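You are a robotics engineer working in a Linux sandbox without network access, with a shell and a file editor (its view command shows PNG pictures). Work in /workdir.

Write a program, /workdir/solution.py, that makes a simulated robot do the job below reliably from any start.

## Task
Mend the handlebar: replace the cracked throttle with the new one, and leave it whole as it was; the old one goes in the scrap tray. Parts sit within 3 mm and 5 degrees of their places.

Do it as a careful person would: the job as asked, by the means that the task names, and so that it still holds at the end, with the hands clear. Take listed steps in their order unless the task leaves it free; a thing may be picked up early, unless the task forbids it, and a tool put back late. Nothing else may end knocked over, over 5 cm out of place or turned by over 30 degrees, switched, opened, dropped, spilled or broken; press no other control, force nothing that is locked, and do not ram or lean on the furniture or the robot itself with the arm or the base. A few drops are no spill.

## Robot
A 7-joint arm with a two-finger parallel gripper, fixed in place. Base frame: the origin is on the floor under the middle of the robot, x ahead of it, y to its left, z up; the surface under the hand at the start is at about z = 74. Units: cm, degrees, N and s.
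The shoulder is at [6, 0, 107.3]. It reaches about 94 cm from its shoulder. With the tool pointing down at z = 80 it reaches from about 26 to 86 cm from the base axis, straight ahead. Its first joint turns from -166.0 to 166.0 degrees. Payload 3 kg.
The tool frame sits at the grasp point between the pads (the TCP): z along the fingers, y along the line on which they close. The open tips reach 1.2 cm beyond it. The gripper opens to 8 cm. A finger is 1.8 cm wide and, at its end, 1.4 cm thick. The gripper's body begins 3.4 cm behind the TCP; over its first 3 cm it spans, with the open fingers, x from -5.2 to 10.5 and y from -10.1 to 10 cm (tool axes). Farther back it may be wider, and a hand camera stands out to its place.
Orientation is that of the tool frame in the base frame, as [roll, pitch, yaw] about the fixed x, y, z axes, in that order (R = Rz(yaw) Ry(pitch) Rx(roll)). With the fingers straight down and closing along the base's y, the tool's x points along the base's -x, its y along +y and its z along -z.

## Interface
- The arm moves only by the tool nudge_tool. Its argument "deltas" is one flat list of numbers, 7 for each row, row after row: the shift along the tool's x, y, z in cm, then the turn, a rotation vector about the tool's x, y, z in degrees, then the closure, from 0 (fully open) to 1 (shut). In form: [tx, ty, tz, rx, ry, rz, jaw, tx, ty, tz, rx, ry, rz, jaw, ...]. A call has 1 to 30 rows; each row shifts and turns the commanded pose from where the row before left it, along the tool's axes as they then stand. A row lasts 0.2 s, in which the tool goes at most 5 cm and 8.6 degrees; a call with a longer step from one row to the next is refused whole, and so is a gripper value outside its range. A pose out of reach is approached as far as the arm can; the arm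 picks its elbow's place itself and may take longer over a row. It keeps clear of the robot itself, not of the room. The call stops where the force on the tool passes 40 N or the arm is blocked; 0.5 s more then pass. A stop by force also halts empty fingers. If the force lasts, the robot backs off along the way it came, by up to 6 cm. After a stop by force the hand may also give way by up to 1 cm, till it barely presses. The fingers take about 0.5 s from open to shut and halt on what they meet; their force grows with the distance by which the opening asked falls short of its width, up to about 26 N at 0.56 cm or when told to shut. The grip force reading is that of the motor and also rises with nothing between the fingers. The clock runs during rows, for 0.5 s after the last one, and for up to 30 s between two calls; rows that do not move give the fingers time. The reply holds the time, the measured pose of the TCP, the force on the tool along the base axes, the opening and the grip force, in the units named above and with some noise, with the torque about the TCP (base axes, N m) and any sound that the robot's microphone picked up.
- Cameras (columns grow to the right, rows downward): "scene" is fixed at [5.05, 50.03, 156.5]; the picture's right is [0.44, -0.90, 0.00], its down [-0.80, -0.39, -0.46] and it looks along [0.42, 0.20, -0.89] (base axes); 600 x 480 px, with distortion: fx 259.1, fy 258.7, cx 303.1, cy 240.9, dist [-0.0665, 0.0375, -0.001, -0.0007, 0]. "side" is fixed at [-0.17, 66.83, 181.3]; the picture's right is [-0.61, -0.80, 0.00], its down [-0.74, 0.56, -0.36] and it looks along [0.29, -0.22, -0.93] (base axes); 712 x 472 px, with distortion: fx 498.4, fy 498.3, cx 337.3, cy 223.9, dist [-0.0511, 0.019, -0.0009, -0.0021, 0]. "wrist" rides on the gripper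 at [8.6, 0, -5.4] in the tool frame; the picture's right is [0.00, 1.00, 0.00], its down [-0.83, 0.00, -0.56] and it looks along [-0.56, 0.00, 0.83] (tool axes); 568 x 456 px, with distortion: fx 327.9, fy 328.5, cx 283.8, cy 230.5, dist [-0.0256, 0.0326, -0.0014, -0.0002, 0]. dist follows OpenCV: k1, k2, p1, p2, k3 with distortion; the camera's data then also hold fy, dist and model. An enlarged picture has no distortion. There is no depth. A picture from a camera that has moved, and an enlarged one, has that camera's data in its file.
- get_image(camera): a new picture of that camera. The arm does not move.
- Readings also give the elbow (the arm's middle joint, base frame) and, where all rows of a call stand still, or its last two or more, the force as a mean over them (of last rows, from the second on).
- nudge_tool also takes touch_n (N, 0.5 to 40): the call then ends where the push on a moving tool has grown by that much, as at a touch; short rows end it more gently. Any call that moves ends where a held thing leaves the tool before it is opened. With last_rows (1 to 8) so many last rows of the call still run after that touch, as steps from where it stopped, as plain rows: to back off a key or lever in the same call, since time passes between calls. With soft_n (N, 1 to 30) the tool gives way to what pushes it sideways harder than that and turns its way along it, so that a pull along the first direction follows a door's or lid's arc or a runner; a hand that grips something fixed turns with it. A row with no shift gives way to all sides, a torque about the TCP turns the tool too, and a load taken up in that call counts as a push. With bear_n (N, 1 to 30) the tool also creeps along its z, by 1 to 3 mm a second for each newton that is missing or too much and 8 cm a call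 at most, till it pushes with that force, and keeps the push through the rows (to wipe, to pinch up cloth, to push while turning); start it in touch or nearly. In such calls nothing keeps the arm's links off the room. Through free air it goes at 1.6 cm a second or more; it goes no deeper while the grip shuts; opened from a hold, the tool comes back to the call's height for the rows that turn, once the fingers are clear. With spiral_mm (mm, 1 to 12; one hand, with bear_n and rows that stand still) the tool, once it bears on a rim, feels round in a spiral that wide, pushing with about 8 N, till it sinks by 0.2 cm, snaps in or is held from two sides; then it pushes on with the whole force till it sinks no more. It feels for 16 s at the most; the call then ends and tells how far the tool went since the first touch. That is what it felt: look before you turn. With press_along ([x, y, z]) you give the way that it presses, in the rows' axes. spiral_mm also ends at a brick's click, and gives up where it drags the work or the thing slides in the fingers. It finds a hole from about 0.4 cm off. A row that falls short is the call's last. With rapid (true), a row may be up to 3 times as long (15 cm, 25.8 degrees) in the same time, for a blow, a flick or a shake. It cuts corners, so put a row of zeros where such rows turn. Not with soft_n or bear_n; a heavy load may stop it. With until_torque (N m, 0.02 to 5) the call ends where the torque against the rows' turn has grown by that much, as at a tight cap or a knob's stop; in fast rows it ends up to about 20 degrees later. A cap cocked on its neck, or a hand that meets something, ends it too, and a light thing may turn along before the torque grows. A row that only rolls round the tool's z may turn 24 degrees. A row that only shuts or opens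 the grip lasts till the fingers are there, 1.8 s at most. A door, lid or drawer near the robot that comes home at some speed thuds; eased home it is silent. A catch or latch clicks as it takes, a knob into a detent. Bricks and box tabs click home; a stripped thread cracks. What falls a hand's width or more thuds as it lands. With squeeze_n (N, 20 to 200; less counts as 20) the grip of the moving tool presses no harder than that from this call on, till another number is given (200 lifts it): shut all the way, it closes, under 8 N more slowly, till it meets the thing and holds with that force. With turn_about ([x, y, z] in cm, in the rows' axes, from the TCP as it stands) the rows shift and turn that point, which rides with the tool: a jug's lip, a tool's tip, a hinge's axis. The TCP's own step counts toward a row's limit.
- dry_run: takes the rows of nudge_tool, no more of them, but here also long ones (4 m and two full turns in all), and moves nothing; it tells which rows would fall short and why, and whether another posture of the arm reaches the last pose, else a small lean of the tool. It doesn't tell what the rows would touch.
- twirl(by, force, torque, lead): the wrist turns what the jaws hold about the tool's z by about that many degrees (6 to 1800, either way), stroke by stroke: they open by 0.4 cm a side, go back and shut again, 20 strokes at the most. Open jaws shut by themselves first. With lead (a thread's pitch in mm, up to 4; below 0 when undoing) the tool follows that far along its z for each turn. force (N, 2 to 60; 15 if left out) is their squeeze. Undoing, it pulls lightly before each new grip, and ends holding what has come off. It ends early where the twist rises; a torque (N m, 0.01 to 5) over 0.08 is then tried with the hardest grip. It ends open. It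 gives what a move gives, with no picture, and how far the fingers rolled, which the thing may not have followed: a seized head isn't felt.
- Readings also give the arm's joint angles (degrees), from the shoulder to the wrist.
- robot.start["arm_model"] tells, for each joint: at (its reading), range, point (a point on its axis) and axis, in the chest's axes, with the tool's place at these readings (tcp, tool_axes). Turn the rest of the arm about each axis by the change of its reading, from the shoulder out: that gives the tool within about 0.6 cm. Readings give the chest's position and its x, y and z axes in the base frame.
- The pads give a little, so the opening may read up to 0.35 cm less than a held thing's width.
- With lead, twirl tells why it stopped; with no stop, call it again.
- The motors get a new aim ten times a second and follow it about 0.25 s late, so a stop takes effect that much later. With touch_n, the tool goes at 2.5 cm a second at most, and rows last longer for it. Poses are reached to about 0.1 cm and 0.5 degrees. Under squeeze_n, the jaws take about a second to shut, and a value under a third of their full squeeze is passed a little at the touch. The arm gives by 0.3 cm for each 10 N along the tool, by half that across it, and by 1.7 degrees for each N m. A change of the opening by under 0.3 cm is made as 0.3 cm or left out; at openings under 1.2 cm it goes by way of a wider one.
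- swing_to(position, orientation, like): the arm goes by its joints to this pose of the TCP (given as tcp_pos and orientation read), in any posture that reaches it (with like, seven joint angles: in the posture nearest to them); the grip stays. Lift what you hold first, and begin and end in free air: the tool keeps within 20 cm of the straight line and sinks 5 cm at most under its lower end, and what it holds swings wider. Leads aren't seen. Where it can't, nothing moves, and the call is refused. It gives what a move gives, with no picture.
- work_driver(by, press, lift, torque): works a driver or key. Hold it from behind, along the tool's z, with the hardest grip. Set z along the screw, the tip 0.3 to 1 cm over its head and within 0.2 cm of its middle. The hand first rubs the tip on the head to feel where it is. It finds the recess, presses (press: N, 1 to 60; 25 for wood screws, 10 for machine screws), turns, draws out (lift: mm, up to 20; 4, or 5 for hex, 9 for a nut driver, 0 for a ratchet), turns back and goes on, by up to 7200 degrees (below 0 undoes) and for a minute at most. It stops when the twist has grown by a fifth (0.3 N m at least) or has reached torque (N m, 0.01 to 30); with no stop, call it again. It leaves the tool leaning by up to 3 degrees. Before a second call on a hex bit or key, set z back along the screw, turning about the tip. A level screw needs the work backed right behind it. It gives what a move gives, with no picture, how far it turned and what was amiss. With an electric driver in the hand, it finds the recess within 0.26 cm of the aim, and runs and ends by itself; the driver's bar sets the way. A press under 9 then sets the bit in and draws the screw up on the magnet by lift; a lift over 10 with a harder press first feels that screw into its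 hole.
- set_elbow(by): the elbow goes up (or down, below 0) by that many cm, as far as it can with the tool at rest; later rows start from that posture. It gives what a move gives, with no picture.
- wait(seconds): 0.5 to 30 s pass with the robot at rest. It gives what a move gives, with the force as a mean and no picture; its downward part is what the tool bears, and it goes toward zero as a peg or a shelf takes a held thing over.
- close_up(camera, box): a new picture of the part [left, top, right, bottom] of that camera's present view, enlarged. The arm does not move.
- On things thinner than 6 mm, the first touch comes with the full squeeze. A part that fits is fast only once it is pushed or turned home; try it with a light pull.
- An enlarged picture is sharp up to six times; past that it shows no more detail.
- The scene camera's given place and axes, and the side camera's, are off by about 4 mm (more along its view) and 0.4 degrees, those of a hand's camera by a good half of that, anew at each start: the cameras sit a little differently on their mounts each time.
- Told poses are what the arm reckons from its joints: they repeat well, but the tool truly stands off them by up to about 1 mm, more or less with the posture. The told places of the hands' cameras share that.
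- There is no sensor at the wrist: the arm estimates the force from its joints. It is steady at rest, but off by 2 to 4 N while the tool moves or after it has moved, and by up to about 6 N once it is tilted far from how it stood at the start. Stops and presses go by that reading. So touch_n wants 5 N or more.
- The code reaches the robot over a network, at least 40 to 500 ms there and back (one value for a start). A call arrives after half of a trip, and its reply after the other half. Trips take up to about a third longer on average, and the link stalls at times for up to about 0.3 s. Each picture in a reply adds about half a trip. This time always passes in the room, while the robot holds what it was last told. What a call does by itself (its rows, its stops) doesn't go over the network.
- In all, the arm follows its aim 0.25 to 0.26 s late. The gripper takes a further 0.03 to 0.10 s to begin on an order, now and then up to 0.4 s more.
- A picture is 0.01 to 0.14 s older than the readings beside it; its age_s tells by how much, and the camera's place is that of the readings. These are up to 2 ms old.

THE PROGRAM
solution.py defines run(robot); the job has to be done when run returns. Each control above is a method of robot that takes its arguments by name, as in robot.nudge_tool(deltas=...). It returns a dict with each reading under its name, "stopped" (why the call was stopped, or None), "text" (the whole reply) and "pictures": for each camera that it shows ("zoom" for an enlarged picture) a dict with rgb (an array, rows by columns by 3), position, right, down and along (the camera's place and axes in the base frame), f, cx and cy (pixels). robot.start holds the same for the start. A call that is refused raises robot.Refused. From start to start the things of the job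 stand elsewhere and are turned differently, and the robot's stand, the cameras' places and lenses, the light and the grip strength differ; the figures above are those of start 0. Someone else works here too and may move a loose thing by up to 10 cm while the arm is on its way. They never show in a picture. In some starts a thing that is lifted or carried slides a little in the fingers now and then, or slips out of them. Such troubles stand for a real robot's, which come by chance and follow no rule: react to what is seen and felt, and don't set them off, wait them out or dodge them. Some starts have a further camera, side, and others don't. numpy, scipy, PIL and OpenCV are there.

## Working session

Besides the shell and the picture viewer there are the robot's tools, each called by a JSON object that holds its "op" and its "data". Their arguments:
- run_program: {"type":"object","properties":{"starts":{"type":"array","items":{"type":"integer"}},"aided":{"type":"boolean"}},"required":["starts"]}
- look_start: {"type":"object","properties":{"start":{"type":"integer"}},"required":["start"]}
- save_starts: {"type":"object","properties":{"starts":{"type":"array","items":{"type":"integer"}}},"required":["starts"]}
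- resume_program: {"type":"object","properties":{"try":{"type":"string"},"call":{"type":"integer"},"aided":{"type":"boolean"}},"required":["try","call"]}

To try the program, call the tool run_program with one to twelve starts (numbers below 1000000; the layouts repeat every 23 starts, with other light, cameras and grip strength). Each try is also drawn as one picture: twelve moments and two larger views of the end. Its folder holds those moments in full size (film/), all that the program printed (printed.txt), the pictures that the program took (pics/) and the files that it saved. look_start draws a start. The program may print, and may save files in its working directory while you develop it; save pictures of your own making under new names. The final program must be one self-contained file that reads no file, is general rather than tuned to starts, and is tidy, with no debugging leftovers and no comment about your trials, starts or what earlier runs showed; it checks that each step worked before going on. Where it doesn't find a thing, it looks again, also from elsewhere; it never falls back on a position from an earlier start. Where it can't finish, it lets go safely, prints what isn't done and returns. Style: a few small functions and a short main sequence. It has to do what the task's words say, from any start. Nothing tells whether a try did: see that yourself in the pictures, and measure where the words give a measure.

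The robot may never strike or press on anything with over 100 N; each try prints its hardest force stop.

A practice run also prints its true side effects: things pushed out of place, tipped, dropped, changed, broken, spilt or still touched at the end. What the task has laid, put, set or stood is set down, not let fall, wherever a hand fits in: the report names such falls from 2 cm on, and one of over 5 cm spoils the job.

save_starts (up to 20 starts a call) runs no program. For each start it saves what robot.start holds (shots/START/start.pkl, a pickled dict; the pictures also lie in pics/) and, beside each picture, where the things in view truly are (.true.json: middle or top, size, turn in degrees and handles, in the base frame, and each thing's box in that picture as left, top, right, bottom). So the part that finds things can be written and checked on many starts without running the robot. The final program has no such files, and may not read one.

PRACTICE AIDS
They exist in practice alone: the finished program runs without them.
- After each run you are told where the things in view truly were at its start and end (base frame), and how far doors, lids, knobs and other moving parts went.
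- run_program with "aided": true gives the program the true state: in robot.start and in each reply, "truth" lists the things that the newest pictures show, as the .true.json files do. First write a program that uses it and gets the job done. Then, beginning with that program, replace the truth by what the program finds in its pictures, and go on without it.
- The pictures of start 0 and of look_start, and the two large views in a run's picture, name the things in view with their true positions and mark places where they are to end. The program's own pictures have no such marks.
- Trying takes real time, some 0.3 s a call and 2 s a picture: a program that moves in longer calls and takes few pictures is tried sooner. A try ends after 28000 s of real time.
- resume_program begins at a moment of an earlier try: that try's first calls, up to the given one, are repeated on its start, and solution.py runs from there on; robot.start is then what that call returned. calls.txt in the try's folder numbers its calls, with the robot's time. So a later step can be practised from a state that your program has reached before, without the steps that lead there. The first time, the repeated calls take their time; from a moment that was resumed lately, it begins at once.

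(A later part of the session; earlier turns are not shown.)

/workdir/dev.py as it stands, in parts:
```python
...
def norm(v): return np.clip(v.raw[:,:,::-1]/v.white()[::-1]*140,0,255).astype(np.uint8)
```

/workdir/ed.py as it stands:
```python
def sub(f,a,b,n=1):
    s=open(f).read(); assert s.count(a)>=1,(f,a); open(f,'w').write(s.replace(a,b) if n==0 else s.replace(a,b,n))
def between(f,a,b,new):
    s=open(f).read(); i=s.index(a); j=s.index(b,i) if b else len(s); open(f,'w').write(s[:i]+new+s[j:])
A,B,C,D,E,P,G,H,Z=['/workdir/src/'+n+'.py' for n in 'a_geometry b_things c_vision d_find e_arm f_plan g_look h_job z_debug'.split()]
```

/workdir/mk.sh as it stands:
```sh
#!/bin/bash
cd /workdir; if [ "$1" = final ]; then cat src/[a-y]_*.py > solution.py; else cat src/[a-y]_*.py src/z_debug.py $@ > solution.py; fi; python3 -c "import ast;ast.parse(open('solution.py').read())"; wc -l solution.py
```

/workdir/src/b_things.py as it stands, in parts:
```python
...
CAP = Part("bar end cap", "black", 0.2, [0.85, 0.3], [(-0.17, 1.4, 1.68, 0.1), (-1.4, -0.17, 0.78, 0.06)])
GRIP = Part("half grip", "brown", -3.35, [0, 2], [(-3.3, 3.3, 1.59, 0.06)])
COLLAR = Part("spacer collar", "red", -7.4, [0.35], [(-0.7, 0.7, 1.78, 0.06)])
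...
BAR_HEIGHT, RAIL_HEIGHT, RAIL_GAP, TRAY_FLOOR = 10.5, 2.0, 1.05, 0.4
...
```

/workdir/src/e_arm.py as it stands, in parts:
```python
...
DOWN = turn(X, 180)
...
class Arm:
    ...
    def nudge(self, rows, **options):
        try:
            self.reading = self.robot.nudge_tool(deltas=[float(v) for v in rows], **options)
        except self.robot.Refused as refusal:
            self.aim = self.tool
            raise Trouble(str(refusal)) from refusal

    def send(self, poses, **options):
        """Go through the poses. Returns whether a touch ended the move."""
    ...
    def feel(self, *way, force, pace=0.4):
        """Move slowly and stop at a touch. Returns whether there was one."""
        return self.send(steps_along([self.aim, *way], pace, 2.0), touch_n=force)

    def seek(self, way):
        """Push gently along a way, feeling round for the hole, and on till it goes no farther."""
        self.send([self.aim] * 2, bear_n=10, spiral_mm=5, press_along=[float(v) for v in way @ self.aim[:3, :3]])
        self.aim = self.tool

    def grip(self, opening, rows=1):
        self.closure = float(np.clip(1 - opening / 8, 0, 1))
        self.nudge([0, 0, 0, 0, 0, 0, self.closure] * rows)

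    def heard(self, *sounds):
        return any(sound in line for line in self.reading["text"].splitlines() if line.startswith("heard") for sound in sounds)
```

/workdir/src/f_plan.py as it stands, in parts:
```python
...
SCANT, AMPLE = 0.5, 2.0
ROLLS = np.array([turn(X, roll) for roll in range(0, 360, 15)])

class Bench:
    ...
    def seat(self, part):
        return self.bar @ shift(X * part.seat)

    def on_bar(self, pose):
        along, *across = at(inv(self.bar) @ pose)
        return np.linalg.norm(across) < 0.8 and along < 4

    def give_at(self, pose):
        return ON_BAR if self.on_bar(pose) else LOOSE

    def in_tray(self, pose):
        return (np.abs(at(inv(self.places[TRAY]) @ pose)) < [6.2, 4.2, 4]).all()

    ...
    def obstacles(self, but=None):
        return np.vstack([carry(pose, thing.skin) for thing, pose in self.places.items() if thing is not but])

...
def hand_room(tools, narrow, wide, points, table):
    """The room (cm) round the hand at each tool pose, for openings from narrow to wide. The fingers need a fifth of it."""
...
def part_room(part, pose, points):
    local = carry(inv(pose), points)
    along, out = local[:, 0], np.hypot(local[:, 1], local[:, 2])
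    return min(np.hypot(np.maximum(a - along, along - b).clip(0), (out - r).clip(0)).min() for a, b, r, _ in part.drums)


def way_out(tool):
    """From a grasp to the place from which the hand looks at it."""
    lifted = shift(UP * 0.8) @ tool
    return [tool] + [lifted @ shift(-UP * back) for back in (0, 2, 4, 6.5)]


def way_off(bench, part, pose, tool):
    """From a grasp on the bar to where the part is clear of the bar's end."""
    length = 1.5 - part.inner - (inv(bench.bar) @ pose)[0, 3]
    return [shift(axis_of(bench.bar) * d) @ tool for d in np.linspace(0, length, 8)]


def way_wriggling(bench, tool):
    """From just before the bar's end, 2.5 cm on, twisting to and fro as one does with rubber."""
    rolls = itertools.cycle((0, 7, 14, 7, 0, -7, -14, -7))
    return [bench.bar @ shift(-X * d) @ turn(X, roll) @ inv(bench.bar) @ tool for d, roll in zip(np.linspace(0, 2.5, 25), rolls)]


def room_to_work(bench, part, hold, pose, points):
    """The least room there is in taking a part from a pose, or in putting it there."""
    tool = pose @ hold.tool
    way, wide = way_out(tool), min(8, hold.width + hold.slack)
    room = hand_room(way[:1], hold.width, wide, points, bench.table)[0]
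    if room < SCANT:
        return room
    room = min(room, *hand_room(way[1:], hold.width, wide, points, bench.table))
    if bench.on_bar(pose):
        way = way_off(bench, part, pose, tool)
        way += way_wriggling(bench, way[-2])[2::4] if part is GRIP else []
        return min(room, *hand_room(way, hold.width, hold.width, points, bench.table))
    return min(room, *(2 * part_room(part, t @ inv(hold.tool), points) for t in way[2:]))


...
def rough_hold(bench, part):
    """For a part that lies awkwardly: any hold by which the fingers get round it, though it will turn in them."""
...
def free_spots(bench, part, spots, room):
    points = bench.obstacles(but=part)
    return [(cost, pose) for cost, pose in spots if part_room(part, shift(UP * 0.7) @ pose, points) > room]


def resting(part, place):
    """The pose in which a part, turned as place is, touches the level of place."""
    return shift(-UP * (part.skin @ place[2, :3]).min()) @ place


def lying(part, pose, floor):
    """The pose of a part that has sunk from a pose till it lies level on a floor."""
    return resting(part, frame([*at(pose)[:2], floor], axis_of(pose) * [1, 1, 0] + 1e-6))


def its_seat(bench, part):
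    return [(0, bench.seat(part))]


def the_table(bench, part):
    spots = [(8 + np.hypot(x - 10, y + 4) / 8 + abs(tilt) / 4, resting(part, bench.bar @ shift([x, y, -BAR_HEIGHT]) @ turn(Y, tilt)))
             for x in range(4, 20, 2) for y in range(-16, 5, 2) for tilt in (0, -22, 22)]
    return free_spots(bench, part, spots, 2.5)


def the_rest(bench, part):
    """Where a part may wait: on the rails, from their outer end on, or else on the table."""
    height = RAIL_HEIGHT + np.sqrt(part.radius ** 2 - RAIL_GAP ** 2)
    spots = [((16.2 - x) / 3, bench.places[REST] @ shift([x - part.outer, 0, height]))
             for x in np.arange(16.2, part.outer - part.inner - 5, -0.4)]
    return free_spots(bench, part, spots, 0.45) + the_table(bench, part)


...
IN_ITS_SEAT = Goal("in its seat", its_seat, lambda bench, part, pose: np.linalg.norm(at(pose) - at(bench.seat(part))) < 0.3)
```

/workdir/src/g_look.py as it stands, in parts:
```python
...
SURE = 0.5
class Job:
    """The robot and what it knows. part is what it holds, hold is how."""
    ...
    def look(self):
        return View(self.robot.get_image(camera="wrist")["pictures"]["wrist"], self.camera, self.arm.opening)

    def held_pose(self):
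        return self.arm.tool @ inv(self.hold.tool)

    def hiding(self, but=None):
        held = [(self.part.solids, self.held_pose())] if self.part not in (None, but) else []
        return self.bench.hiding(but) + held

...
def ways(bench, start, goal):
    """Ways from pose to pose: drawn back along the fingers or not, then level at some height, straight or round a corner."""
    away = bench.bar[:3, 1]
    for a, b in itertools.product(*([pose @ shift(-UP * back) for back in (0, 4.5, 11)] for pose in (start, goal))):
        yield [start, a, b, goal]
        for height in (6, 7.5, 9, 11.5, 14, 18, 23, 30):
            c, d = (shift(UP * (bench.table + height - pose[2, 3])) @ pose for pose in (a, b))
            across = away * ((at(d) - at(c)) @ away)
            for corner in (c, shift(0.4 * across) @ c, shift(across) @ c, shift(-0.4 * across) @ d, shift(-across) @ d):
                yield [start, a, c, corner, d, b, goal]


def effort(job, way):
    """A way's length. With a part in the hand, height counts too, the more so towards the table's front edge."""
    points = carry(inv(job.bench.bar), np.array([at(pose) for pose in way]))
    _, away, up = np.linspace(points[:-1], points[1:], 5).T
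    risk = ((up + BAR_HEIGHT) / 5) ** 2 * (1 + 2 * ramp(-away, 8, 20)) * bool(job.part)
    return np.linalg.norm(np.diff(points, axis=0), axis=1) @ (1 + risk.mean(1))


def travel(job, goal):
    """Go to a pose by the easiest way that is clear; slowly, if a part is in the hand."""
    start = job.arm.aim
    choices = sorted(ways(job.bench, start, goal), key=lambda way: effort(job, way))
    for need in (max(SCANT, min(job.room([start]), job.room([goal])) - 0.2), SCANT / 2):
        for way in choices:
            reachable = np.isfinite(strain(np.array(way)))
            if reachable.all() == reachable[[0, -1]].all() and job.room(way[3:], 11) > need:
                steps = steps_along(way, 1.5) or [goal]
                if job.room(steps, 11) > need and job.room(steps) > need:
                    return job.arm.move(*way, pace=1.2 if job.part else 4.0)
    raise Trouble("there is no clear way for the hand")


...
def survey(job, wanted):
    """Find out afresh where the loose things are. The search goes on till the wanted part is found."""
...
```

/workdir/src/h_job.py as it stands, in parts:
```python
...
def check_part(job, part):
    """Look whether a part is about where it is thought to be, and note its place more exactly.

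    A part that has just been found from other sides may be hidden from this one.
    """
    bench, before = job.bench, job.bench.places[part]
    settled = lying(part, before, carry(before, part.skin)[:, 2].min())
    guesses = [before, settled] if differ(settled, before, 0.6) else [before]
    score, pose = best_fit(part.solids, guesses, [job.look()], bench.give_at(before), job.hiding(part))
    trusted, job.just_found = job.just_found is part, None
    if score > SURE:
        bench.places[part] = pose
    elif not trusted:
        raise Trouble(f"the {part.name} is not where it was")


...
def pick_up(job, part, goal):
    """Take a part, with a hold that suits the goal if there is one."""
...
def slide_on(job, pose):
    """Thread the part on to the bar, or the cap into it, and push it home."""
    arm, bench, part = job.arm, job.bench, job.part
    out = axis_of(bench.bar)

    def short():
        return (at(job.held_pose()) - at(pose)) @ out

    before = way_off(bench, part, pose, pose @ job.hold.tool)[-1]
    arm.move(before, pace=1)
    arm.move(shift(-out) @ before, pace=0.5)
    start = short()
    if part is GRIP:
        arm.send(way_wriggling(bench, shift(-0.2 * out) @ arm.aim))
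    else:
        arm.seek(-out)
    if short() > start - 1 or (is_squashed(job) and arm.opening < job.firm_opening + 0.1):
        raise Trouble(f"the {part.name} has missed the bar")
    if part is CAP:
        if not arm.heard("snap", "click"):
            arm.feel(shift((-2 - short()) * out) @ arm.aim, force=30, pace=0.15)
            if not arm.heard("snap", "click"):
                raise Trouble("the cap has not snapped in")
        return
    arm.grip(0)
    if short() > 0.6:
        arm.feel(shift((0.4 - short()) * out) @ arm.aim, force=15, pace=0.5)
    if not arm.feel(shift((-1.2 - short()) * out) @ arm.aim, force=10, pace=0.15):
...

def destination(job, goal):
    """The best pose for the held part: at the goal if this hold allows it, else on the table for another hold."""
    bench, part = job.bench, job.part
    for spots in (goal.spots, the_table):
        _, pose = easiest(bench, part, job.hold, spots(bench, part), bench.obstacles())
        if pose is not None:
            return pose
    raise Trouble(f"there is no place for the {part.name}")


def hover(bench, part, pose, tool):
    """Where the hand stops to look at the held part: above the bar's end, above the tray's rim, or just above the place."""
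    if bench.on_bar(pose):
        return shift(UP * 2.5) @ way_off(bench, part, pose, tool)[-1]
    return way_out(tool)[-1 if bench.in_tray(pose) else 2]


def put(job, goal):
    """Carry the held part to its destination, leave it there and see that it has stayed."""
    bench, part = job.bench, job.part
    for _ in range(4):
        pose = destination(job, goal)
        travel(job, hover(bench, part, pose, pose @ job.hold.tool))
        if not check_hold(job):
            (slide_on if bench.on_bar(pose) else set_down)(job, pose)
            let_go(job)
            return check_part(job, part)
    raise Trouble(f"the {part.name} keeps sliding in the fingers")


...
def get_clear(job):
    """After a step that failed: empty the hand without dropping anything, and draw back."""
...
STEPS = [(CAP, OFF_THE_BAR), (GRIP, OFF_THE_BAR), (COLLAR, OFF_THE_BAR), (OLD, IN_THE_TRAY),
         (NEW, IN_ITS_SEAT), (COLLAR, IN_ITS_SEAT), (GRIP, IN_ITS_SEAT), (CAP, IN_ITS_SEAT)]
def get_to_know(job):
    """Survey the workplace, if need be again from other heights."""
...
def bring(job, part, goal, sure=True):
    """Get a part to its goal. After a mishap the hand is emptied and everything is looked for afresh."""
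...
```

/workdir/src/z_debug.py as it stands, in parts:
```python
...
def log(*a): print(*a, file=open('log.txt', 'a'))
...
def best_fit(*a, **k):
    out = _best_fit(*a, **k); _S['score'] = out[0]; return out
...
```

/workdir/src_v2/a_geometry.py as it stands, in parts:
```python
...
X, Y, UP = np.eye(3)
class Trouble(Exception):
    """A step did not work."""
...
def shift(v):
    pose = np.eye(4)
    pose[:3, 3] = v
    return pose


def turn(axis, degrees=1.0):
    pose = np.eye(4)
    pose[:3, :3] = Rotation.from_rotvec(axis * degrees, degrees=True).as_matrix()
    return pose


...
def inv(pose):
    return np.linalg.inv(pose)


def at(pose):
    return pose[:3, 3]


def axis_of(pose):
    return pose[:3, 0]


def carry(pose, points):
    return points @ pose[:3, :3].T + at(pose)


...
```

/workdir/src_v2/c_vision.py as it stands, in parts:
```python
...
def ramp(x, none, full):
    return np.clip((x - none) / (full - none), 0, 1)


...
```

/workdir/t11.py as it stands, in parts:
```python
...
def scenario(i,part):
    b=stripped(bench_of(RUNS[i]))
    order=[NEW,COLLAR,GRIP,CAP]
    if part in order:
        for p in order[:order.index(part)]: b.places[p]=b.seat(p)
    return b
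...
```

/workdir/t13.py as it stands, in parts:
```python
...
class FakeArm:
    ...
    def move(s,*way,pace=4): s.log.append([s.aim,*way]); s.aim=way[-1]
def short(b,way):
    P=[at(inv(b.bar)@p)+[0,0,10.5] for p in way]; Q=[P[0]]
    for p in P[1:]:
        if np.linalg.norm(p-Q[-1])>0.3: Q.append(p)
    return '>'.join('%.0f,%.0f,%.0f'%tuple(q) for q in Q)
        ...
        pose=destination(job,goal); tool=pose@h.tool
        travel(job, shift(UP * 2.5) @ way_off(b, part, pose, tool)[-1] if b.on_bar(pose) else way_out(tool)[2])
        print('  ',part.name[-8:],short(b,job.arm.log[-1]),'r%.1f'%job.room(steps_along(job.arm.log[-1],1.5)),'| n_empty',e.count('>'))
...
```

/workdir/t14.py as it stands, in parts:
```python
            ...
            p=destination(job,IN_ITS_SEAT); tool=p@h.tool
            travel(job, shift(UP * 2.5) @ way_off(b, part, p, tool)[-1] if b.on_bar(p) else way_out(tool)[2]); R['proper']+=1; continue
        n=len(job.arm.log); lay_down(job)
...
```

```bash
cd /workdir && cp -r src src_v3 && python3 - <<'EOF'
from ed import *
sub(P,"for roll in range(0, 360, 15)])","for roll in np.arange(0, 360, 7.5)])")
between(P,"def its_seat(","def the_rest(",'''def its_seat(bench, part):
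    """The part's seat. The collar, which tips over easily, may first wait on the bar's end for a better hold."""
    return [(0, bench.seat(part))] + [(12, bench.bar @ shift(-1.3 * X))] * (part is COLLAR)


def the_table(bench, part):
    """Clear places on the table, from which the upright hand can take the part again."""
    lean = min(22, np.degrees(np.arctan2(part.outer - part.inner, 2 * part.radius)) / 2)
    places = np.array([bench.bar @ shift([x, y, -BAR_HEIGHT]) for x in range(4, 20, 2) for y in range(-16, 7, 2)])
    rooms = hand_room(places @ shift(UP * 1.8) @ DOWN, 0, 6, bench.obstacles(but=part)[::5], -99)
    spots = [(8 + np.linalg.norm(at(place) - carry(bench.bar, [10, -4, -BAR_HEIGHT])) / 8 + 3 * (AMPLE - room) + abs(tilt) / 4,
              resting(part, place @ turn(Y, tilt))) for place, room in zip(places, rooms) for tilt in (0, -lean, lean)]
    return free_spots(bench, part, spots, 2.5)


''')
sub(G,'''    """Ways from pose to pose: drawn back along the fingers or not, then level at some height, straight or round a corner."""
    away = bench.bar[:3, 1]
    for a, b in itertools.product(*([pose @ shift(-UP * back) for back in (0, 4.5, 11)] for pose in (start, goal))):
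''','''    """Ways from pose to pose: drawn back along the fingers or the bar, then level at some height, straight or round a corner."""
    out, away = bench.bar[:3, 0], bench.bar[:3, 1]
    ends = [[pose @ shift(-UP * back) for back in (0, 4.5, 11)] + [shift(out * far) @ pose for far in (3, 6, 11)] for pose in (start, goal)]
    for a, b in itertools.product(*ends):
''')
between(G,"def effort(","def travel(",'''def effort(job, way):
    """A way's length. With a part in the hand height counts too, the more so going across, where it would roll, or near the edge."""
    points = carry(inv(job.bench.bar), np.array([at(pose) for pose in way]))
    _, away, up = np.linspace(points[:-1], points[1:], 5).T
    steps = np.diff(points, axis=0)
    risk = ((up + BAR_HEIGHT) / 5) ** 2 * (1 + 2 * ramp(-away, 8, 20)) * bool(job.part)
    return np.linalg.norm(steps, axis=1).sum() + np.linalg.norm(steps * [1, 6, 1], axis=1) @ risk.mean(1)


''')
sub(G,"pace=1.2 if job.part else 4.0","pace=0.7 if job.part else 4.0")
sub(H,'''    score, pose = best_fit(part.solids, guesses, [job.look()], bench.give_at(before), job.hiding(part))
    trusted, job.just_found = job.just_found is part, None
    if score > SURE:
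        bench.places[part] = pose
''','''    view = job.look()
    score, pose = best_fit(part.solids, guesses, [view], bench.give_at(before), job.hiding(part))
    trusted, job.just_found = job.just_found is part, None
    if score > SURE:
        sight, sunk = at(view.pose) - at(pose), bench.table - carry(pose, part.skin)[:, 2].min()
        bench.places[part] = shift(sight / sight[2] * max(0, sunk)) @ pose
''')
sub(H,'''        arm.send(way_wriggling(bench, shift(-0.2 * out) @ arm.aim))
    else:
        arm.seek(-out)
''','''        arm.send(way_wriggling(bench, shift(-0.2 * out) @ arm.aim))
    elif homeward or arm.feel(pose @ job.hold.tool, force=8, pace=0.15):
        arm.seek(-out)
''')
sub(H,"    out = axis_of(bench.bar)\n\n    def short","    out, homeward = axis_of(bench.bar), IN_ITS_SEAT.holds_at(bench, part, pose)\n\n    def short")
between(H,"    if part is CAP:\n        if not arm.heard","def destination(",'''    if part is CAP and not arm.heard("snap", "click"):
        arm.feel(shift((-2 - short()) * out) @ arm.aim, force=30, pace=0.15)
        if not arm.heard("snap", "click"):
            raise Trouble("the cap has not snapped in")
    elif part is not CAP and homeward:
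        arm.grip(0)
        if short() > 0.6:
            arm.feel(shift((0.4 - short()) * out) @ arm.aim, force=15, pace=0.5)
        if not arm.feel(shift((-1.2 - short()) * out) @ arm.aim, force=10, pace=0.15):
            arm.move(arm.tool)


''')
EOF
export OMP_NUM_THREADS=1; (python3 t13.py 0 2 8 17 > o1.txt 2>&1 & python3 t13.py 3 9 15 20 > o2.txt 2>&1; wait); cat o1.txt o2.txt; grep -h "bear_n" runs/032_*/log.txt | sed 's/.*}//' | cut -c1-90 | sed 's/[0-9.]\+/N/g' | sort | uniq -c
```

```text
layout 0
    end cap 4,0,11>16,-3,6 r2.0 | n_empty 1
   alf grip 5,-0,11>8,-0,11>8,-0,6>10,-5,6 r1.6 | n_empty 1
   r collar 3,0,11>6,-6,6 r1.2 | n_empty 1
   throttle 5,0,11>8,0,11>8,-0,9>8,-16,9>-27,-16,9>-27,-16,6>-30,-16,6 r2.0 | n_empty 1
   throttle -10,-10,7>1,-10,7>1,-10,6>1,-12,6>16,-16,6>16,-16,6 r1.9 | n_empty 1
   throttle 17,-16,5>5,0,13 r2.0 | n_empty 1
   r collar 6,-6,6>3,0,13 r2.0 | n_empty 1
   alf grip 10,-5,6>8,-0,6>8,0,13>5,0,13 r1.6 | n_empty 1
    end cap 16,-3,6>4,0,13 r2.0 | n_empty 1
   11s
layout 2
    end cap 4,0,11>10,0,11>10,-0,6>10,-9,6>19,-21,6>19,-21,6 r2.0 | n_empty 1
   alf grip 5,0,11>8,0,11>8,-0,6>8,-8,6>13,-19,6 r1.6 | n_empty 1
   r collar 3,0,11>9,0,11>9,-0,6>9,-7,6>9,-18,6>9,-18,6 r2.0 | n_empty 1
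   throttle 7,0,11>10,0,11>10,-0,6>10,7,6>-12,7,6>-12,7,10>-12,6,5 r1.1 | n_empty 1
   throttle -4,-13,6>-1,-13,6>-1,-13,6>10,-5,6>10,-0,6>10,0,13>7,0,13 r1.7 | n_empty 3
   r collar 9,-18,6>9,-18,6>9,-7,6>9,-0,6>9,0,13>3,0,13 r2.0 | n_empty 1
   alf grip 13,-19,6>8,-8,6>8,-0,6>8,0,13>5,0,13 r1.6 | n_empty 1
    end cap 19,-21,6>19,-21,6>10,-9,6>10,-0,6>10,0,13>4,0,13 r2.0 | n_empty 1
   11s
layout 8
    end cap 4,-0,11>10,-0,11>10,-0,6>10,-7,6>12,-17,6>12,-17,7 r2.0 | n_empty 1
   alf grip 5,-0,11>8,-0,11>8,-0,6>6,-11,6>6,-18,6>6,-18,6 r1.6 | n_empty 1
   r collar 3,-0,11>6,-0,11>6,-0,9>6,-7,9>1,-18,9>1,-18,7 r1.8 | n_empty 1
   throttle 7,-0,11>10,-0,11>10,-0,9>10,-5,9>-13,-5,9>-13,-5,11>-14,-3,7 r1.6 | n_empty 1
   throttle -14,-20,6>-14,-20,7>16,-8,8>16,-0,8>16,0,13>5,0,13 r2.0 | n_empty 1
   r collar 1,-18,7>1,-18,9>6,-7,9>6,-0,9>6,0,13>3,0,13 r1.8 | n_empty 1
   alf grip 6,-18,6>6,-18,6>6,-11,6>8,-0,6>8,0,13>5,0,13 r1.6 | n_empty 1
    end cap 12,-17,7>12,-17,6>10,-7,6>10,-0,6>10,0,13>4,0,13 r2.0 | n_empty 1
   14s
layout 17
    end cap 4,-0,11>10,-0,11>10,-0,6>10,-8,6>20,-21,6>20,-21,6 r2.0 | n_empty 1
   alf grip 5,-0,11>8,-0,11>8,-0,6>8,-8,6>14,-20,6 r1.6 | n_empty 1
   r collar 3,-0,11>9,-0,11>9,-0,6>9,-8,6>9,-20,6>9,-20,7 r2.0 | n_empty 1
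   throttle 5,-0,11>5,-0,9>5,-16,9>-27,-16,9>-27,-16,6>-30,-16,6 r1.8 | n_empty 1
   throttle -6,-18,6>-3,-18,6>-3,-18,6>8,-7,6>8,-0,6>8,-0,13>5,-0,13 r2.0 | n_empty 1
   r collar 9,-20,7>9,-20,6>9,-8,6>9,-0,6>9,-0,13>3,-0,13 r2.0 | n_empty 1
   alf grip 14,-20,6>8,-8,6>8,-0,6>8,-0,13>5,-0,13 r1.6 | n_empty 1
    end cap 20,-21,6>20,-21,6>10,-8,6>10,-0,6>10,-0,13>4,-0,13 r2.0 | n_empty 1
   9s
layout 3
    end cap 4,-0,11>10,-0,11>10,-0,6>21,-5,6>21,-5,6 r2.0 | n_empty 1
   alf grip 5,-0,11>8,-0,11>8,-0,6>8,-6,6 r2.0 | n_empty 1
   r collar 3,-0,11>9,-0,11>9,-0,6>17,-3,6>17,-5,6>17,-5,7 r2.0 | n_empty 1
   throttle 5,-0,11>5,-0,9>5,-15,9>-27,-15,9>-27,-15,5>-30,-15,5 r1.8 | n_empty 1
   throttle -6,-8,7>10,-14,6 r2.0 | n_empty 2
   throttle 11,-14,5>5,-0,13 r2.0 | n_empty 1
   r collar 17,-5,7>17,-5,6>17,-3,6>9,-0,6>9,-0,13>3,-0,13 r2.0 | n_empty 1
   alf grip 8,-6,6>8,-0,6>8,-0,13>5,-0,13 r2.0 | n_empty 1
    end cap 21,-5,6>21,-5,6>10,-0,6>10,-0,13>4,-0,13 r2.0 | n_empty 1
   10s
layout 9
    end cap 4,0,11>10,0,11>10,0,6>14,-10,6>14,-16,6>14,-16,6 r2.0 | n_empty 1
   alf grip 5,0,11>8,0,11>8,0,6>8,-7,6>8,-16,6 r1.6 | n_empty 1
   r collar 3,0,11>9,0,11>9,0,7>9,-7,7>4,-17,7>4,-17,6 r2.0 | n_empty 1
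   throttle 7,0,11>10,0,11>10,0,6>10,6,6>-7,6,6>-7,6,5>-10,6,5 r1.7 | n_empty 1
   throttle -12,-18,6>-9,-18,6>-9,-18,8>16,-7,7>16,0,7>16,-0,13>5,-0,13 r2.0 | n_empty 3
   r collar 4,-17,6>4,-17,7>9,-7,7>9,0,7>9,-0,13>3,-0,13 r2.0 | n_empty 1
   alf grip 8,-16,6>8,-7,6>8,0,6>8,-0,13>5,-0,13 r1.6 | n_empty 1
    end cap 14,-16,6>14,-16,6>14,-10,6>10,0,6>10,-0,13>4,-0,13 r2.0 | n_empty 1
   11s
layout 15
    end cap 4,-0,11>10,-0,11>10,0,6>14,-6,6>14,-10,6>14,-10,6 r2.0 | n_empty 1
   alf grip 5,0,11>8,0,11>8,0,6>7,-7,6>7,-11,6 r1.6 | n_empty 1
   r collar 3,-0,11>9,0,11>9,0,9>9,-5,9>1,-13,9>1,-13,6 r1.9 | n_empty 1
   throttle 5,0,11>8,0,11>8,0,9>8,-16,9>-27,-16,9>-27,-16,6>-30,-16,6 r2.0 | n_empty 1
   throttle -12,-15,6>-6,-15,6>-6,-15,9>8,-15,9>8,0,9>8,-0,13>5,-0,13 r2.0 | n_empty 1
   r collar 1,-13,6>1,-13,9>9,-5,9>9,0,9>9,-0,13>3,-0,13 r1.9 | n_empty 1
   alf grip 7,-11,6>7,-7,6>8,0,6>8,-0,13>5,-0,13 r1.6 | n_empty 1
    end cap 14,-10,6>14,-10,6>14,-6,6>10,0,6>10,-0,13>4,-0,13 r2.0 | n_empty 1
   11s
layout 20
    end cap 4,-0,11>10,-0,11>10,-0,6>22,-11,6>22,-11,6 r2.0 | n_empty 1
   alf grip 5,-0,11>8,-0,11>8,-0,6>15,-7,6>15,-11,6 r1.6 | n_empty 1
   r collar 3,-0,11>9,-0,11>9,-0,6>11,-7,6>11,-11,6>11,-11,6 r1.8 | n_empty 1
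   throttle 5,-0,11>8,-0,11>8,-0,9>8,-7,9>-31,-16,9>-31,-16,6 r1.8 | n_empty 1
   throttle -5,-12,6>6,-12,6>6,-7,6>8,-0,6>8,-0,13>5,-0,13 r1.4 | n_empty 1
   r collar 11,-11,6>11,-11,6>11,-7,6>9,-0,6>9,-0,13>3,-0,13 r1.8 | n_empty 1
   alf grip 15,-11,6>15,-7,6>8,-0,6>8,-0,13>5,-0,13 r1.6 | n_empty 1
    end cap 22,-11,6>22,-11,6>10,-0,6>10,-0,13>4,-0,13 r2.0 | n_empty 1
   8s
     23  
      6  ['the tool went since the first touch: [-N, N, N]', 'heard: snap', 'stopped in r
      3  ['the tool went since the first touch: [-N, N, N]', 'heard: snap', 'stopped in ro
      1  ['the tool went since the first touch: [N, N, N]', 'heard: snap', 'stopped in ro
      1  ['the tool went since the first touch: [N, N, N]', 'heard: snap', 'stopped in row
```

```bash
cd /workdir && cat > x4.py <<'EOF'

def _drop(job, part, p, tilt, v):
    b, arm = job.bench, job.arm
    for _ in range(3):
        pick_up(job, part, IN_ITS_SEAT)
        if job.part: break
    pose = destination(job, IN_ITS_SEAT)
    v = b.bar[:3, :3] @ np.array(v, float); p = np.array(p, float) + X * (-part.inner - 0.7)
    for extra in (0, 2, 4):
        tool = b.bar @ shift(p + X * extra) @ turn(Y, tilt) @ inv(b.bar) @ shift(at(b.bar) - at(pose)) @ pose @ job.hold.tool
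        try: travel(job, shift(-3 * v) @ tool); break
        except Trouble: pass
    rows = []
    for k in range(5): rows += [*(v @ arm.aim[:3, :3]), 0, 0, 0, arm.closure if k < 1 else 0.3]
    arm.nudge(rows); arm.aim = arm.tool; arm.closure = 0.3
    b.places[part] = lying(part, job.held_pose(), b.table); job.part = None
    job.robot.wait(seconds=2)
    get_clear(job); survey(job, part)
    d = inv(b.bar) @ b.places[part]
    print('DROP', part.name[-6:], tilt, at(d)[:2].round(), axis_of(d).round(1)); log('DROP')

def _run(robot):
    job = Job(robot); get_to_know(job)
    for st in STEPS[:PRE]: bring(job, *st)
    for part, p, tilt, v in EXP:
        try: _drop(job, part, p, tilt, v); sure = True
        except Trouble as t: print('T', t); sure = False
        except Lost as t: print('LOST', t); return
        try: bring(job, part, IN_ITS_SEAT, sure)
        except Lost as t: print('LOST', t); return
PRE = 2
EXP = [(COLLAR, (5, 0, 2), 35, (0, 0, 0)), (COLLAR, (3, 0, 2.5), 0, (-0.7, 0, 0)), (COLLAR, (7, -2, -3), -30, (0, 0.7, 0)),
       (GRIP, (3, 0, 2.5), 20, (-0.7, 0, 0)), (CAP, (4, 0, 2.5), 35, (0, 0, 0)), (CAP, (7, -2, -3), 0, (0, 0.7, 0))]
EOF
./mk.sh x4.py
```

```text
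1340 solution.py
```

{"op": "run_program", "data": {"starts": [2,21,9,15], "aided": true}}

```text
start 2: the program ran to its end; ended at 843 s after 339 calls; force stops 1, the hardest at 46 N; side effects: none; picture: runs/034_start2/film.png
truly, at the start (base frame, cm): new throttle middle [45.9, 16.9, 77.3], turned -65.0 degrees; spacer collar middle [53.6, 26.5, 84.5], turned 45.0 degrees; half grip middle [56.4, 23.6, 84.5], turned 135.0 degrees; bar end cap middle [58.9, 21.1, 84.5], turned 135.0 degrees; cracked throttle middle [50.8, 29.3, 84.5], turned -45.0 degrees; scrap tray top [52.7, 32.7, 74.4], turned 101.0 degrees
truly, at the end (base frame, cm): new throttle middle [45.9, 16.9, 77.3], turned -125.0 degrees; spacer collar middle [53.5, 26.5, 84.5], turned 45.0 degrees; half grip middle [56.4, 23.7, 84.5], turned 45.0 degrees; bar end cap middle [51.3, 21.2, 75.7], turned 16.0 degrees; cracked throttle middle [50.8, 29.3, 84.5], turned -134.0 degrees; scrap tray top [52.7, 32.8, 74.4], turned 101.0 degrees; parts rest middle [50.7, 6.7, 75.0], turned -65.0 degrees; scrap tray middle [52.7, 32.8, 75.5], turned 101.0 degrees; leaflet middle [77.7, 46.0, 87.3], turned -45.0 degrees
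DROP collar 35 [13.  0.] [0. 0. 1.]
DROP collar 0 [4. 0.] [ 1.  0. -0.]
DROP collar -30 [ 8. -6.] [0. 0. 1.]
Going over it again: the fingers have not closed on the spacer collar
DROP f grip 20 [-0.  0.] [ 0. -0.  1.]
DROP nd cap 35 [-5. -5.] [ 0.9 -0.4 -0. ]
LOST the hand cannot get at the bar end cap

start 21: the program ran to its end; ended at 620 s after 236 calls; force stops 1, the hardest at 53 N; side effects: none; picture: runs/034_start21/film.png
truly, at the start (base frame, cm): new throttle middle [40.9, 31.2, 77.3], turned -35.0 degrees; spacer collar middle [57.1, 44.2, 84.5], turned 45.0 degrees; half grip middle [59.9, 41.3, 84.5], turned 135.0 degrees; bar end cap middle [62.5, 38.8, 84.5], turned 135.0 degrees; cracked throttle middle [54.3, 46.9, 84.5], turned -45.0 degrees; scrap tray top [29.8, 49.6, 74.4], turned -45.0 degrees; parts rest middle [50.2, 24.7, 75.0], turned -35.0 degrees
truly, at the end (base frame, cm): new throttle middle [40.9, 31.2, 77.3], turned -69.0 degrees; spacer collar middle [57.1, 44.2, 84.5], turned -135.0 degrees; half grip middle [59.1, 41.9, 75.6], turned -136.0 degrees; bar end cap middle [62.5, 16.2, 77.3], turned -163.0 degrees; cracked throttle middle [54.3, 47.0, 84.5], turned 44.0 degrees; scrap tray top [29.8, 49.6, 74.4], turned -45.0 degrees; parts rest middle [50.2, 24.7, 75.0], turned -35.0 degrees; scrap tray middle [29.8, 49.6, 75.5], turned -45.0 degrees; leaflet middle [75.8, 64.2, 87.3], turned -40.0 degrees
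DROP collar 35 [11.  0.] [ 1.  0. -0.]
DROP collar 0 [5. 1.] [-0.  0.  1.]
DROP collar -30 [ 4. -4.] [0. 0. 1.]
DROP f grip 20 [-4. -0.] [ 1. -0.  0.]
LOST the hand cannot get at the half grip

start 9: the program ran to its end; ended at 807 s after 352 calls; force stops 1, the hardest at 45 N; side effects: none; picture: runs/034_start9/film.png
truly, at the start (base frame, cm): new throttle middle [37.3, 17.5, 77.3], turned -41.0 degrees; spacer collar middle [53.6, 26.5, 84.5], turned 45.0 degrees; half grip middle [56.4, 23.6, 84.5], turned 135.0 degrees; bar end cap middle [58.9, 21.1, 84.5], turned 135.0 degrees; cracked throttle middle [50.8, 29.3, 84.5], turned -45.0 degrees; scrap tray top [53.6, 31.8, 74.4], turned 155.0 degrees
truly, at the end (base frame, cm): new throttle middle [37.3, 17.4, 77.3], turned 15.0 degrees; spacer collar middle [53.5, 26.5, 84.5], turned 45.0 degrees; half grip middle [56.4, 23.7, 84.5], turned 45.0 degrees; bar end cap middle [50.4, 25.2, 75.4], turned 34.0 degrees; cracked throttle middle [50.8, 29.3, 84.5], turned 45.0 degrees; scrap tray top [53.6, 31.8, 74.4], turned 155.0 degrees; parts rest middle [45.8, 10.0, 75.0], turned -41.0 degrees; scrap tray middle [53.6, 31.8, 75.5], turned 155.0 degrees; leaflet middle [73.5, 45.5, 87.3], turned -47.0 degrees
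DROP collar 35 [14. -0.] [0. 0. 1.]
DROP collar 0 [ 4. -0.] [ 1.  0. -0.]
DROP collar -30 [ 5. -3.] [0. 0. 1.]
DROP f grip 20 [4. 0.] [1. 0. 0.]
Going over it again: stopped in row 5: the held thing left the tool; the commanded pose is now the measured one
DROP nd cap 35 [-9. -5.] [-0.  0. -1.]
Going over it again: the fingers have not closed on the bar end cap
LOST the hand cannot get at the bar end cap

start 15: the program ran to its end; ended at 266 s after 119 calls; force stops 0; side effects: none; picture: runs/034_start15/film.png
truly, at the start (base frame, cm): new throttle middle [35.5, 37.8, 77.3], turned -36.0 degrees; spacer collar middle [50.0, 44.2, 84.5], turned 45.0 degrees; half grip middle [52.9, 41.3, 84.5], turned 135.0 degrees; bar end cap middle [55.4, 38.8, 84.5], turned 135.0 degrees; cracked throttle middle [47.2, 46.9, 84.5], turned -45.0 degrees; scrap tray top [22.7, 49.6, 74.4], turned -45.0 degrees; scrap tray middle [22.7, 49.6, 75.5], turned -45.0 degrees
truly, at the end (base frame, cm): new throttle middle [35.5, 37.8, 77.3], turned -36.0 degrees; spacer collar middle [56.3, 38.7, 74.7], turned 132.0 degrees; half grip middle [52.3, 25.6, 77.2], turned 54.0 degrees; bar end cap middle [56.8, 22.4, 77.3], turned 114.0 degrees; cracked throttle middle [47.2, 47.0, 84.5], turned 44.0 degrees; scrap tray top [22.7, 49.6, 74.4], turned -45.0 degrees; parts rest middle [44.7, 31.1, 75.0], turned -36.0 degrees; leaflet middle [63.4, 66.4, 87.3], turned -41.0 degrees; scrap tray middle [22.7, 49.6, 75.5], turned -45.0 degrees
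DROP collar 35 [10. -0.] [ 1. -0. -0.]
DROP collar 0 [1. 1.] [ 0. -0.  1.]
LOST the hand cannot get at the spacer collar
```

```bash
cd /workdir && for s in 2 21 9; do n=$(grep -n 'force on the tool passed\|passes\|40 N' runs/034_start$s/log.txt | head -1 | cut -d: -f1); grep -n 'stopped' runs/034_start$s/log.txt | grep -v 'as was asked\|changed by' | cut -c1-260 | head; grep -i 'force stop\|N$' runs/034_start$s/calls.txt | head -3; done; head -3 runs/034_start2/calls.txt | cut -c1-300; grep -n 'stops so far' runs/034_start2/* | head -3
```

```text
220:  #175 402s tcp [ 7.24 -2.27 -2.65] err [ 0.12  1.86 -0.18] F [ 0. -1.  2.] op 5.57 0.1 q [-73.  32. -60.]  ['stopped in row 5: the force on the tool passed its limit at 46 N (the readings are from after the stop); the c']
196:  #158 394s tcp [ 7.09 -2.11 -2.76] err [-0.09  1.98 -0.34] F [ 1. -2. -1.] op 5.58 0.0 q [-64.  48. -62.]  ['stopped in row 5: the force on the tool passed its limit at 53 N (the readings are from after the stop); the c']
211:  #166 319s tcp [ 7.2  -2.01 -2.75] err [ 0.04  2.07 -0.21] F [-2.  0. -3.] op 5.59 0.0 q [-72.  29. -60.]  ['stopped in row 5: the force on the tool passed its limit at 45 N (the readings are from after the stop); the c']
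311:  #246 498s tcp [ 5.76  0.56 -8.58] err [ 0.01  0.02 -0.04] F [-1. -1. -1.] op 2.34 18.9 q [ -26.   38. -108.]  ['stopped in row 3: the held thing left the tool; the commanded pose is now the measured one']
313:  #248 501s tcp [ 6.08  0.6  -5.81] err [-0.02  0.05 -0.04] F [-0. -2. -2.] op 2.73 0.1 q [ -24.   40. -109.]  ['stopped in row 5: the held thing left the tool; the commanded pose is now the measured one']
314:TROUBLE stopped in row 5: the held thing left the tool; the commanded pose is now the measured one
344:  #274 570s tcp [ 6.5   0.03 -8.59] err [ 0.07 -0.07 -0.07] F [-1. -1. -1.] op 2.47 4.1 q [ -33.   40. -104.]  ['stopped in row 3: the held thing left the tool; the commanded pose is now the measured one']
1 1.1 s nudge_tool
2 3.5 s nudge_tool
3 3.7 s get_image
runs/034_start2/solution.py:1263:                ex = [l[:110] for l in r['text'].split('\n') if l.split(':')[0] not in _KEYS and not l.startswith(('stops so far', 'mean force'))]grep: runs/034_start2/film: Is a directory
grep: runs/034_start2/pics: Is a directory
```

View /workdir/runs/034_start21/film.png

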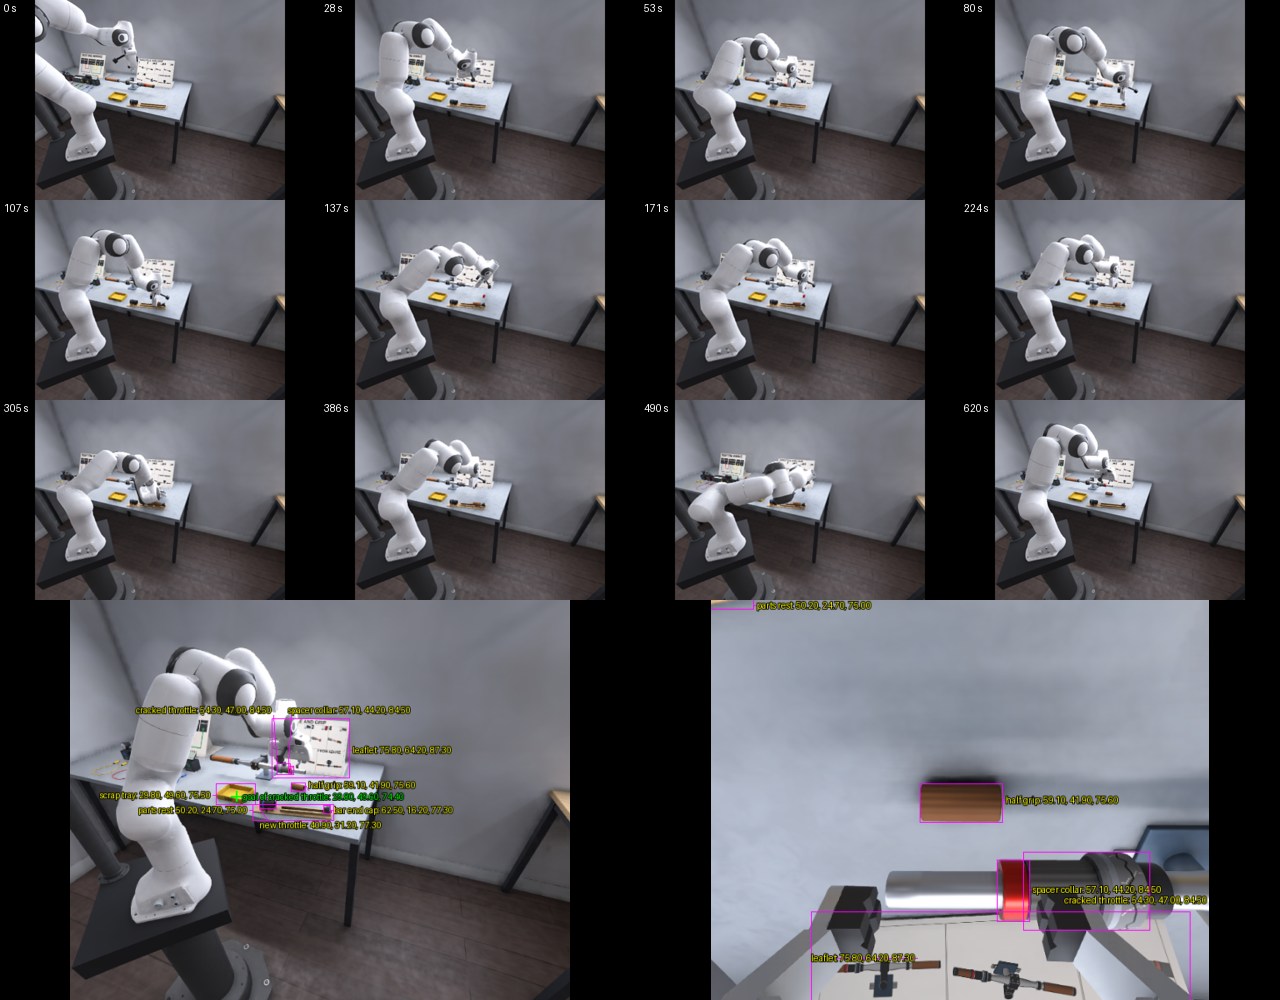

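```bash
cd /workdir && python3 - <<'EOF'
from ed import *
between(H,"def hover(","def put(","")
sub(P,"def room_to_work(",'''def hover(bench, part, pose, tool):
    """Where the hand stops to look at the held part: before the bar's end, above the tray's rim, or just above the place."""
    if bench.on_bar(pose):
        return shift(3 * axis_of(bench.bar) + 2.5 * UP) @ way_off(bench, part, pose, tool)[-1]
    return way_out(tool)[-1 if bench.in_tray(pose) else 2]


def room_to_work(''')
sub(P,'''        way += way_wriggling(bench, way[-2])[2::4] if part is GRIP else []
''','''        way += [hover(bench, part, pose, tool), *(way_wriggling(bench, way[-2])[2::4] if part is GRIP else [])]
''')
sub('t13.py',"shift(UP * 2.5) @ way_off(b, part, pose, tool)[-1] if b.on_bar(pose) else way_out(tool)[2]","hover(b,part,pose,tool)")
sub('t14.py',"shift(UP * 2.5) @ way_off(b, part, p, tool)[-1] if b.on_bar(p) else way_out(tool)[2]","hover(b,part,p,tool)")
EOF
cat > t18.py <<'EOF'
# reach map near the bar's end
from t13 import *
i=int(sys.argv[1]); t0=time.time()
for part,up in ((COLLAR,0),(COLLAR,1),(GRIP,0),(CAP,0)):
    b=scenario(i,part); print(part.name,up)
    for n in (6,4,2,0,-2,-4,-6):
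        row=''
        for u in (-8,-6,-4,-2,0,2,4,6):
            pose=resting(part,b.bar@shift([u,n,-BAR_HEIGHT])@turn(Y,-90*up)); b.places[part]=pose
            if part_room(part,pose,b.obstacles(but=part))<0.05: row+=' #'; continue
            try: rough_hold(b,part); row+=' r'
            except Lost: row+=' .'
        print('%3d'%n,row,flush=True)
print(time.time()-t0)
EOF
export OMP_NUM_THREADS=1; (python3 t18.py 21 > o1.txt 2>&1 & python3 t18.py 15 > o2.txt 2>&1; wait); paste o1.txt o2.txt
```

```text
spacer collar 0	spacer collar 0
  6  r r r r r r r r	  6  r r r r r r r r
  4  . . . r r r r r	  4  r r r r r r r r
  2  . . . . r r r r	  2  . . . . r r r r
  0  . . . . r r r r	  0  . . . . r r r r
 -2  . r r r r r r r	 -2  . r r . r r r r
 -4  r r r r r r r r	 -4  r r r r r r r r
 -6  r r r r r r r r	 -6  r r r r r r r r
spacer collar 1	spacer collar 1
  6  . r r r r r r r	  6  r r r r r r r r
  4  . . . r r r r r	  4  . r r r r r r r
  2  . . . . . r r r	  2  . . . . . r r r
  0  . . . . . r r r	  0  . . . . . r r r
 -2  . . . . . r r r	 -2  . . . . . r r r
 -4  . r r r r r r r	 -4  . . r r r r r r
 -6  r r r r r r r r	 -6  r r r r r r r r
half grip 0	half grip 0
  6  . . r r r r r r	  6  r r r r r r r r
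  4  . . . r r r r r	  4  . r r r r r r r
  2  . . . . . r r r	  2  . . . . . r r r
  0  . . . . . r r r	  0  . . . . . r r r
 -2  . . r r r r r r	 -2  . . . . . r r r
 -4  r r r r r r r r	 -4  . . r r r r r r
 -6  r r r r r r r r	 -6  r r r r r r r r
bar end cap 0	bar end cap 0
  6  r r r r r r r r	  6  r r r r r r r r
  4  . . . r r r r r	  4  . r r r r r r r
  2  . . . . . r r r	  2  . . . . . r r r
  0  . . . . . r r r	  0  . . . . . r r r
 -2  . . . . . r r r	 -2  . . . . . r r r
 -4  r r r r r r r r	 -4  r . r r r r r r
 -6  r r r r r r r r	 -6  r r r r r r r r
57.3646023273468	62.31516242027283
```

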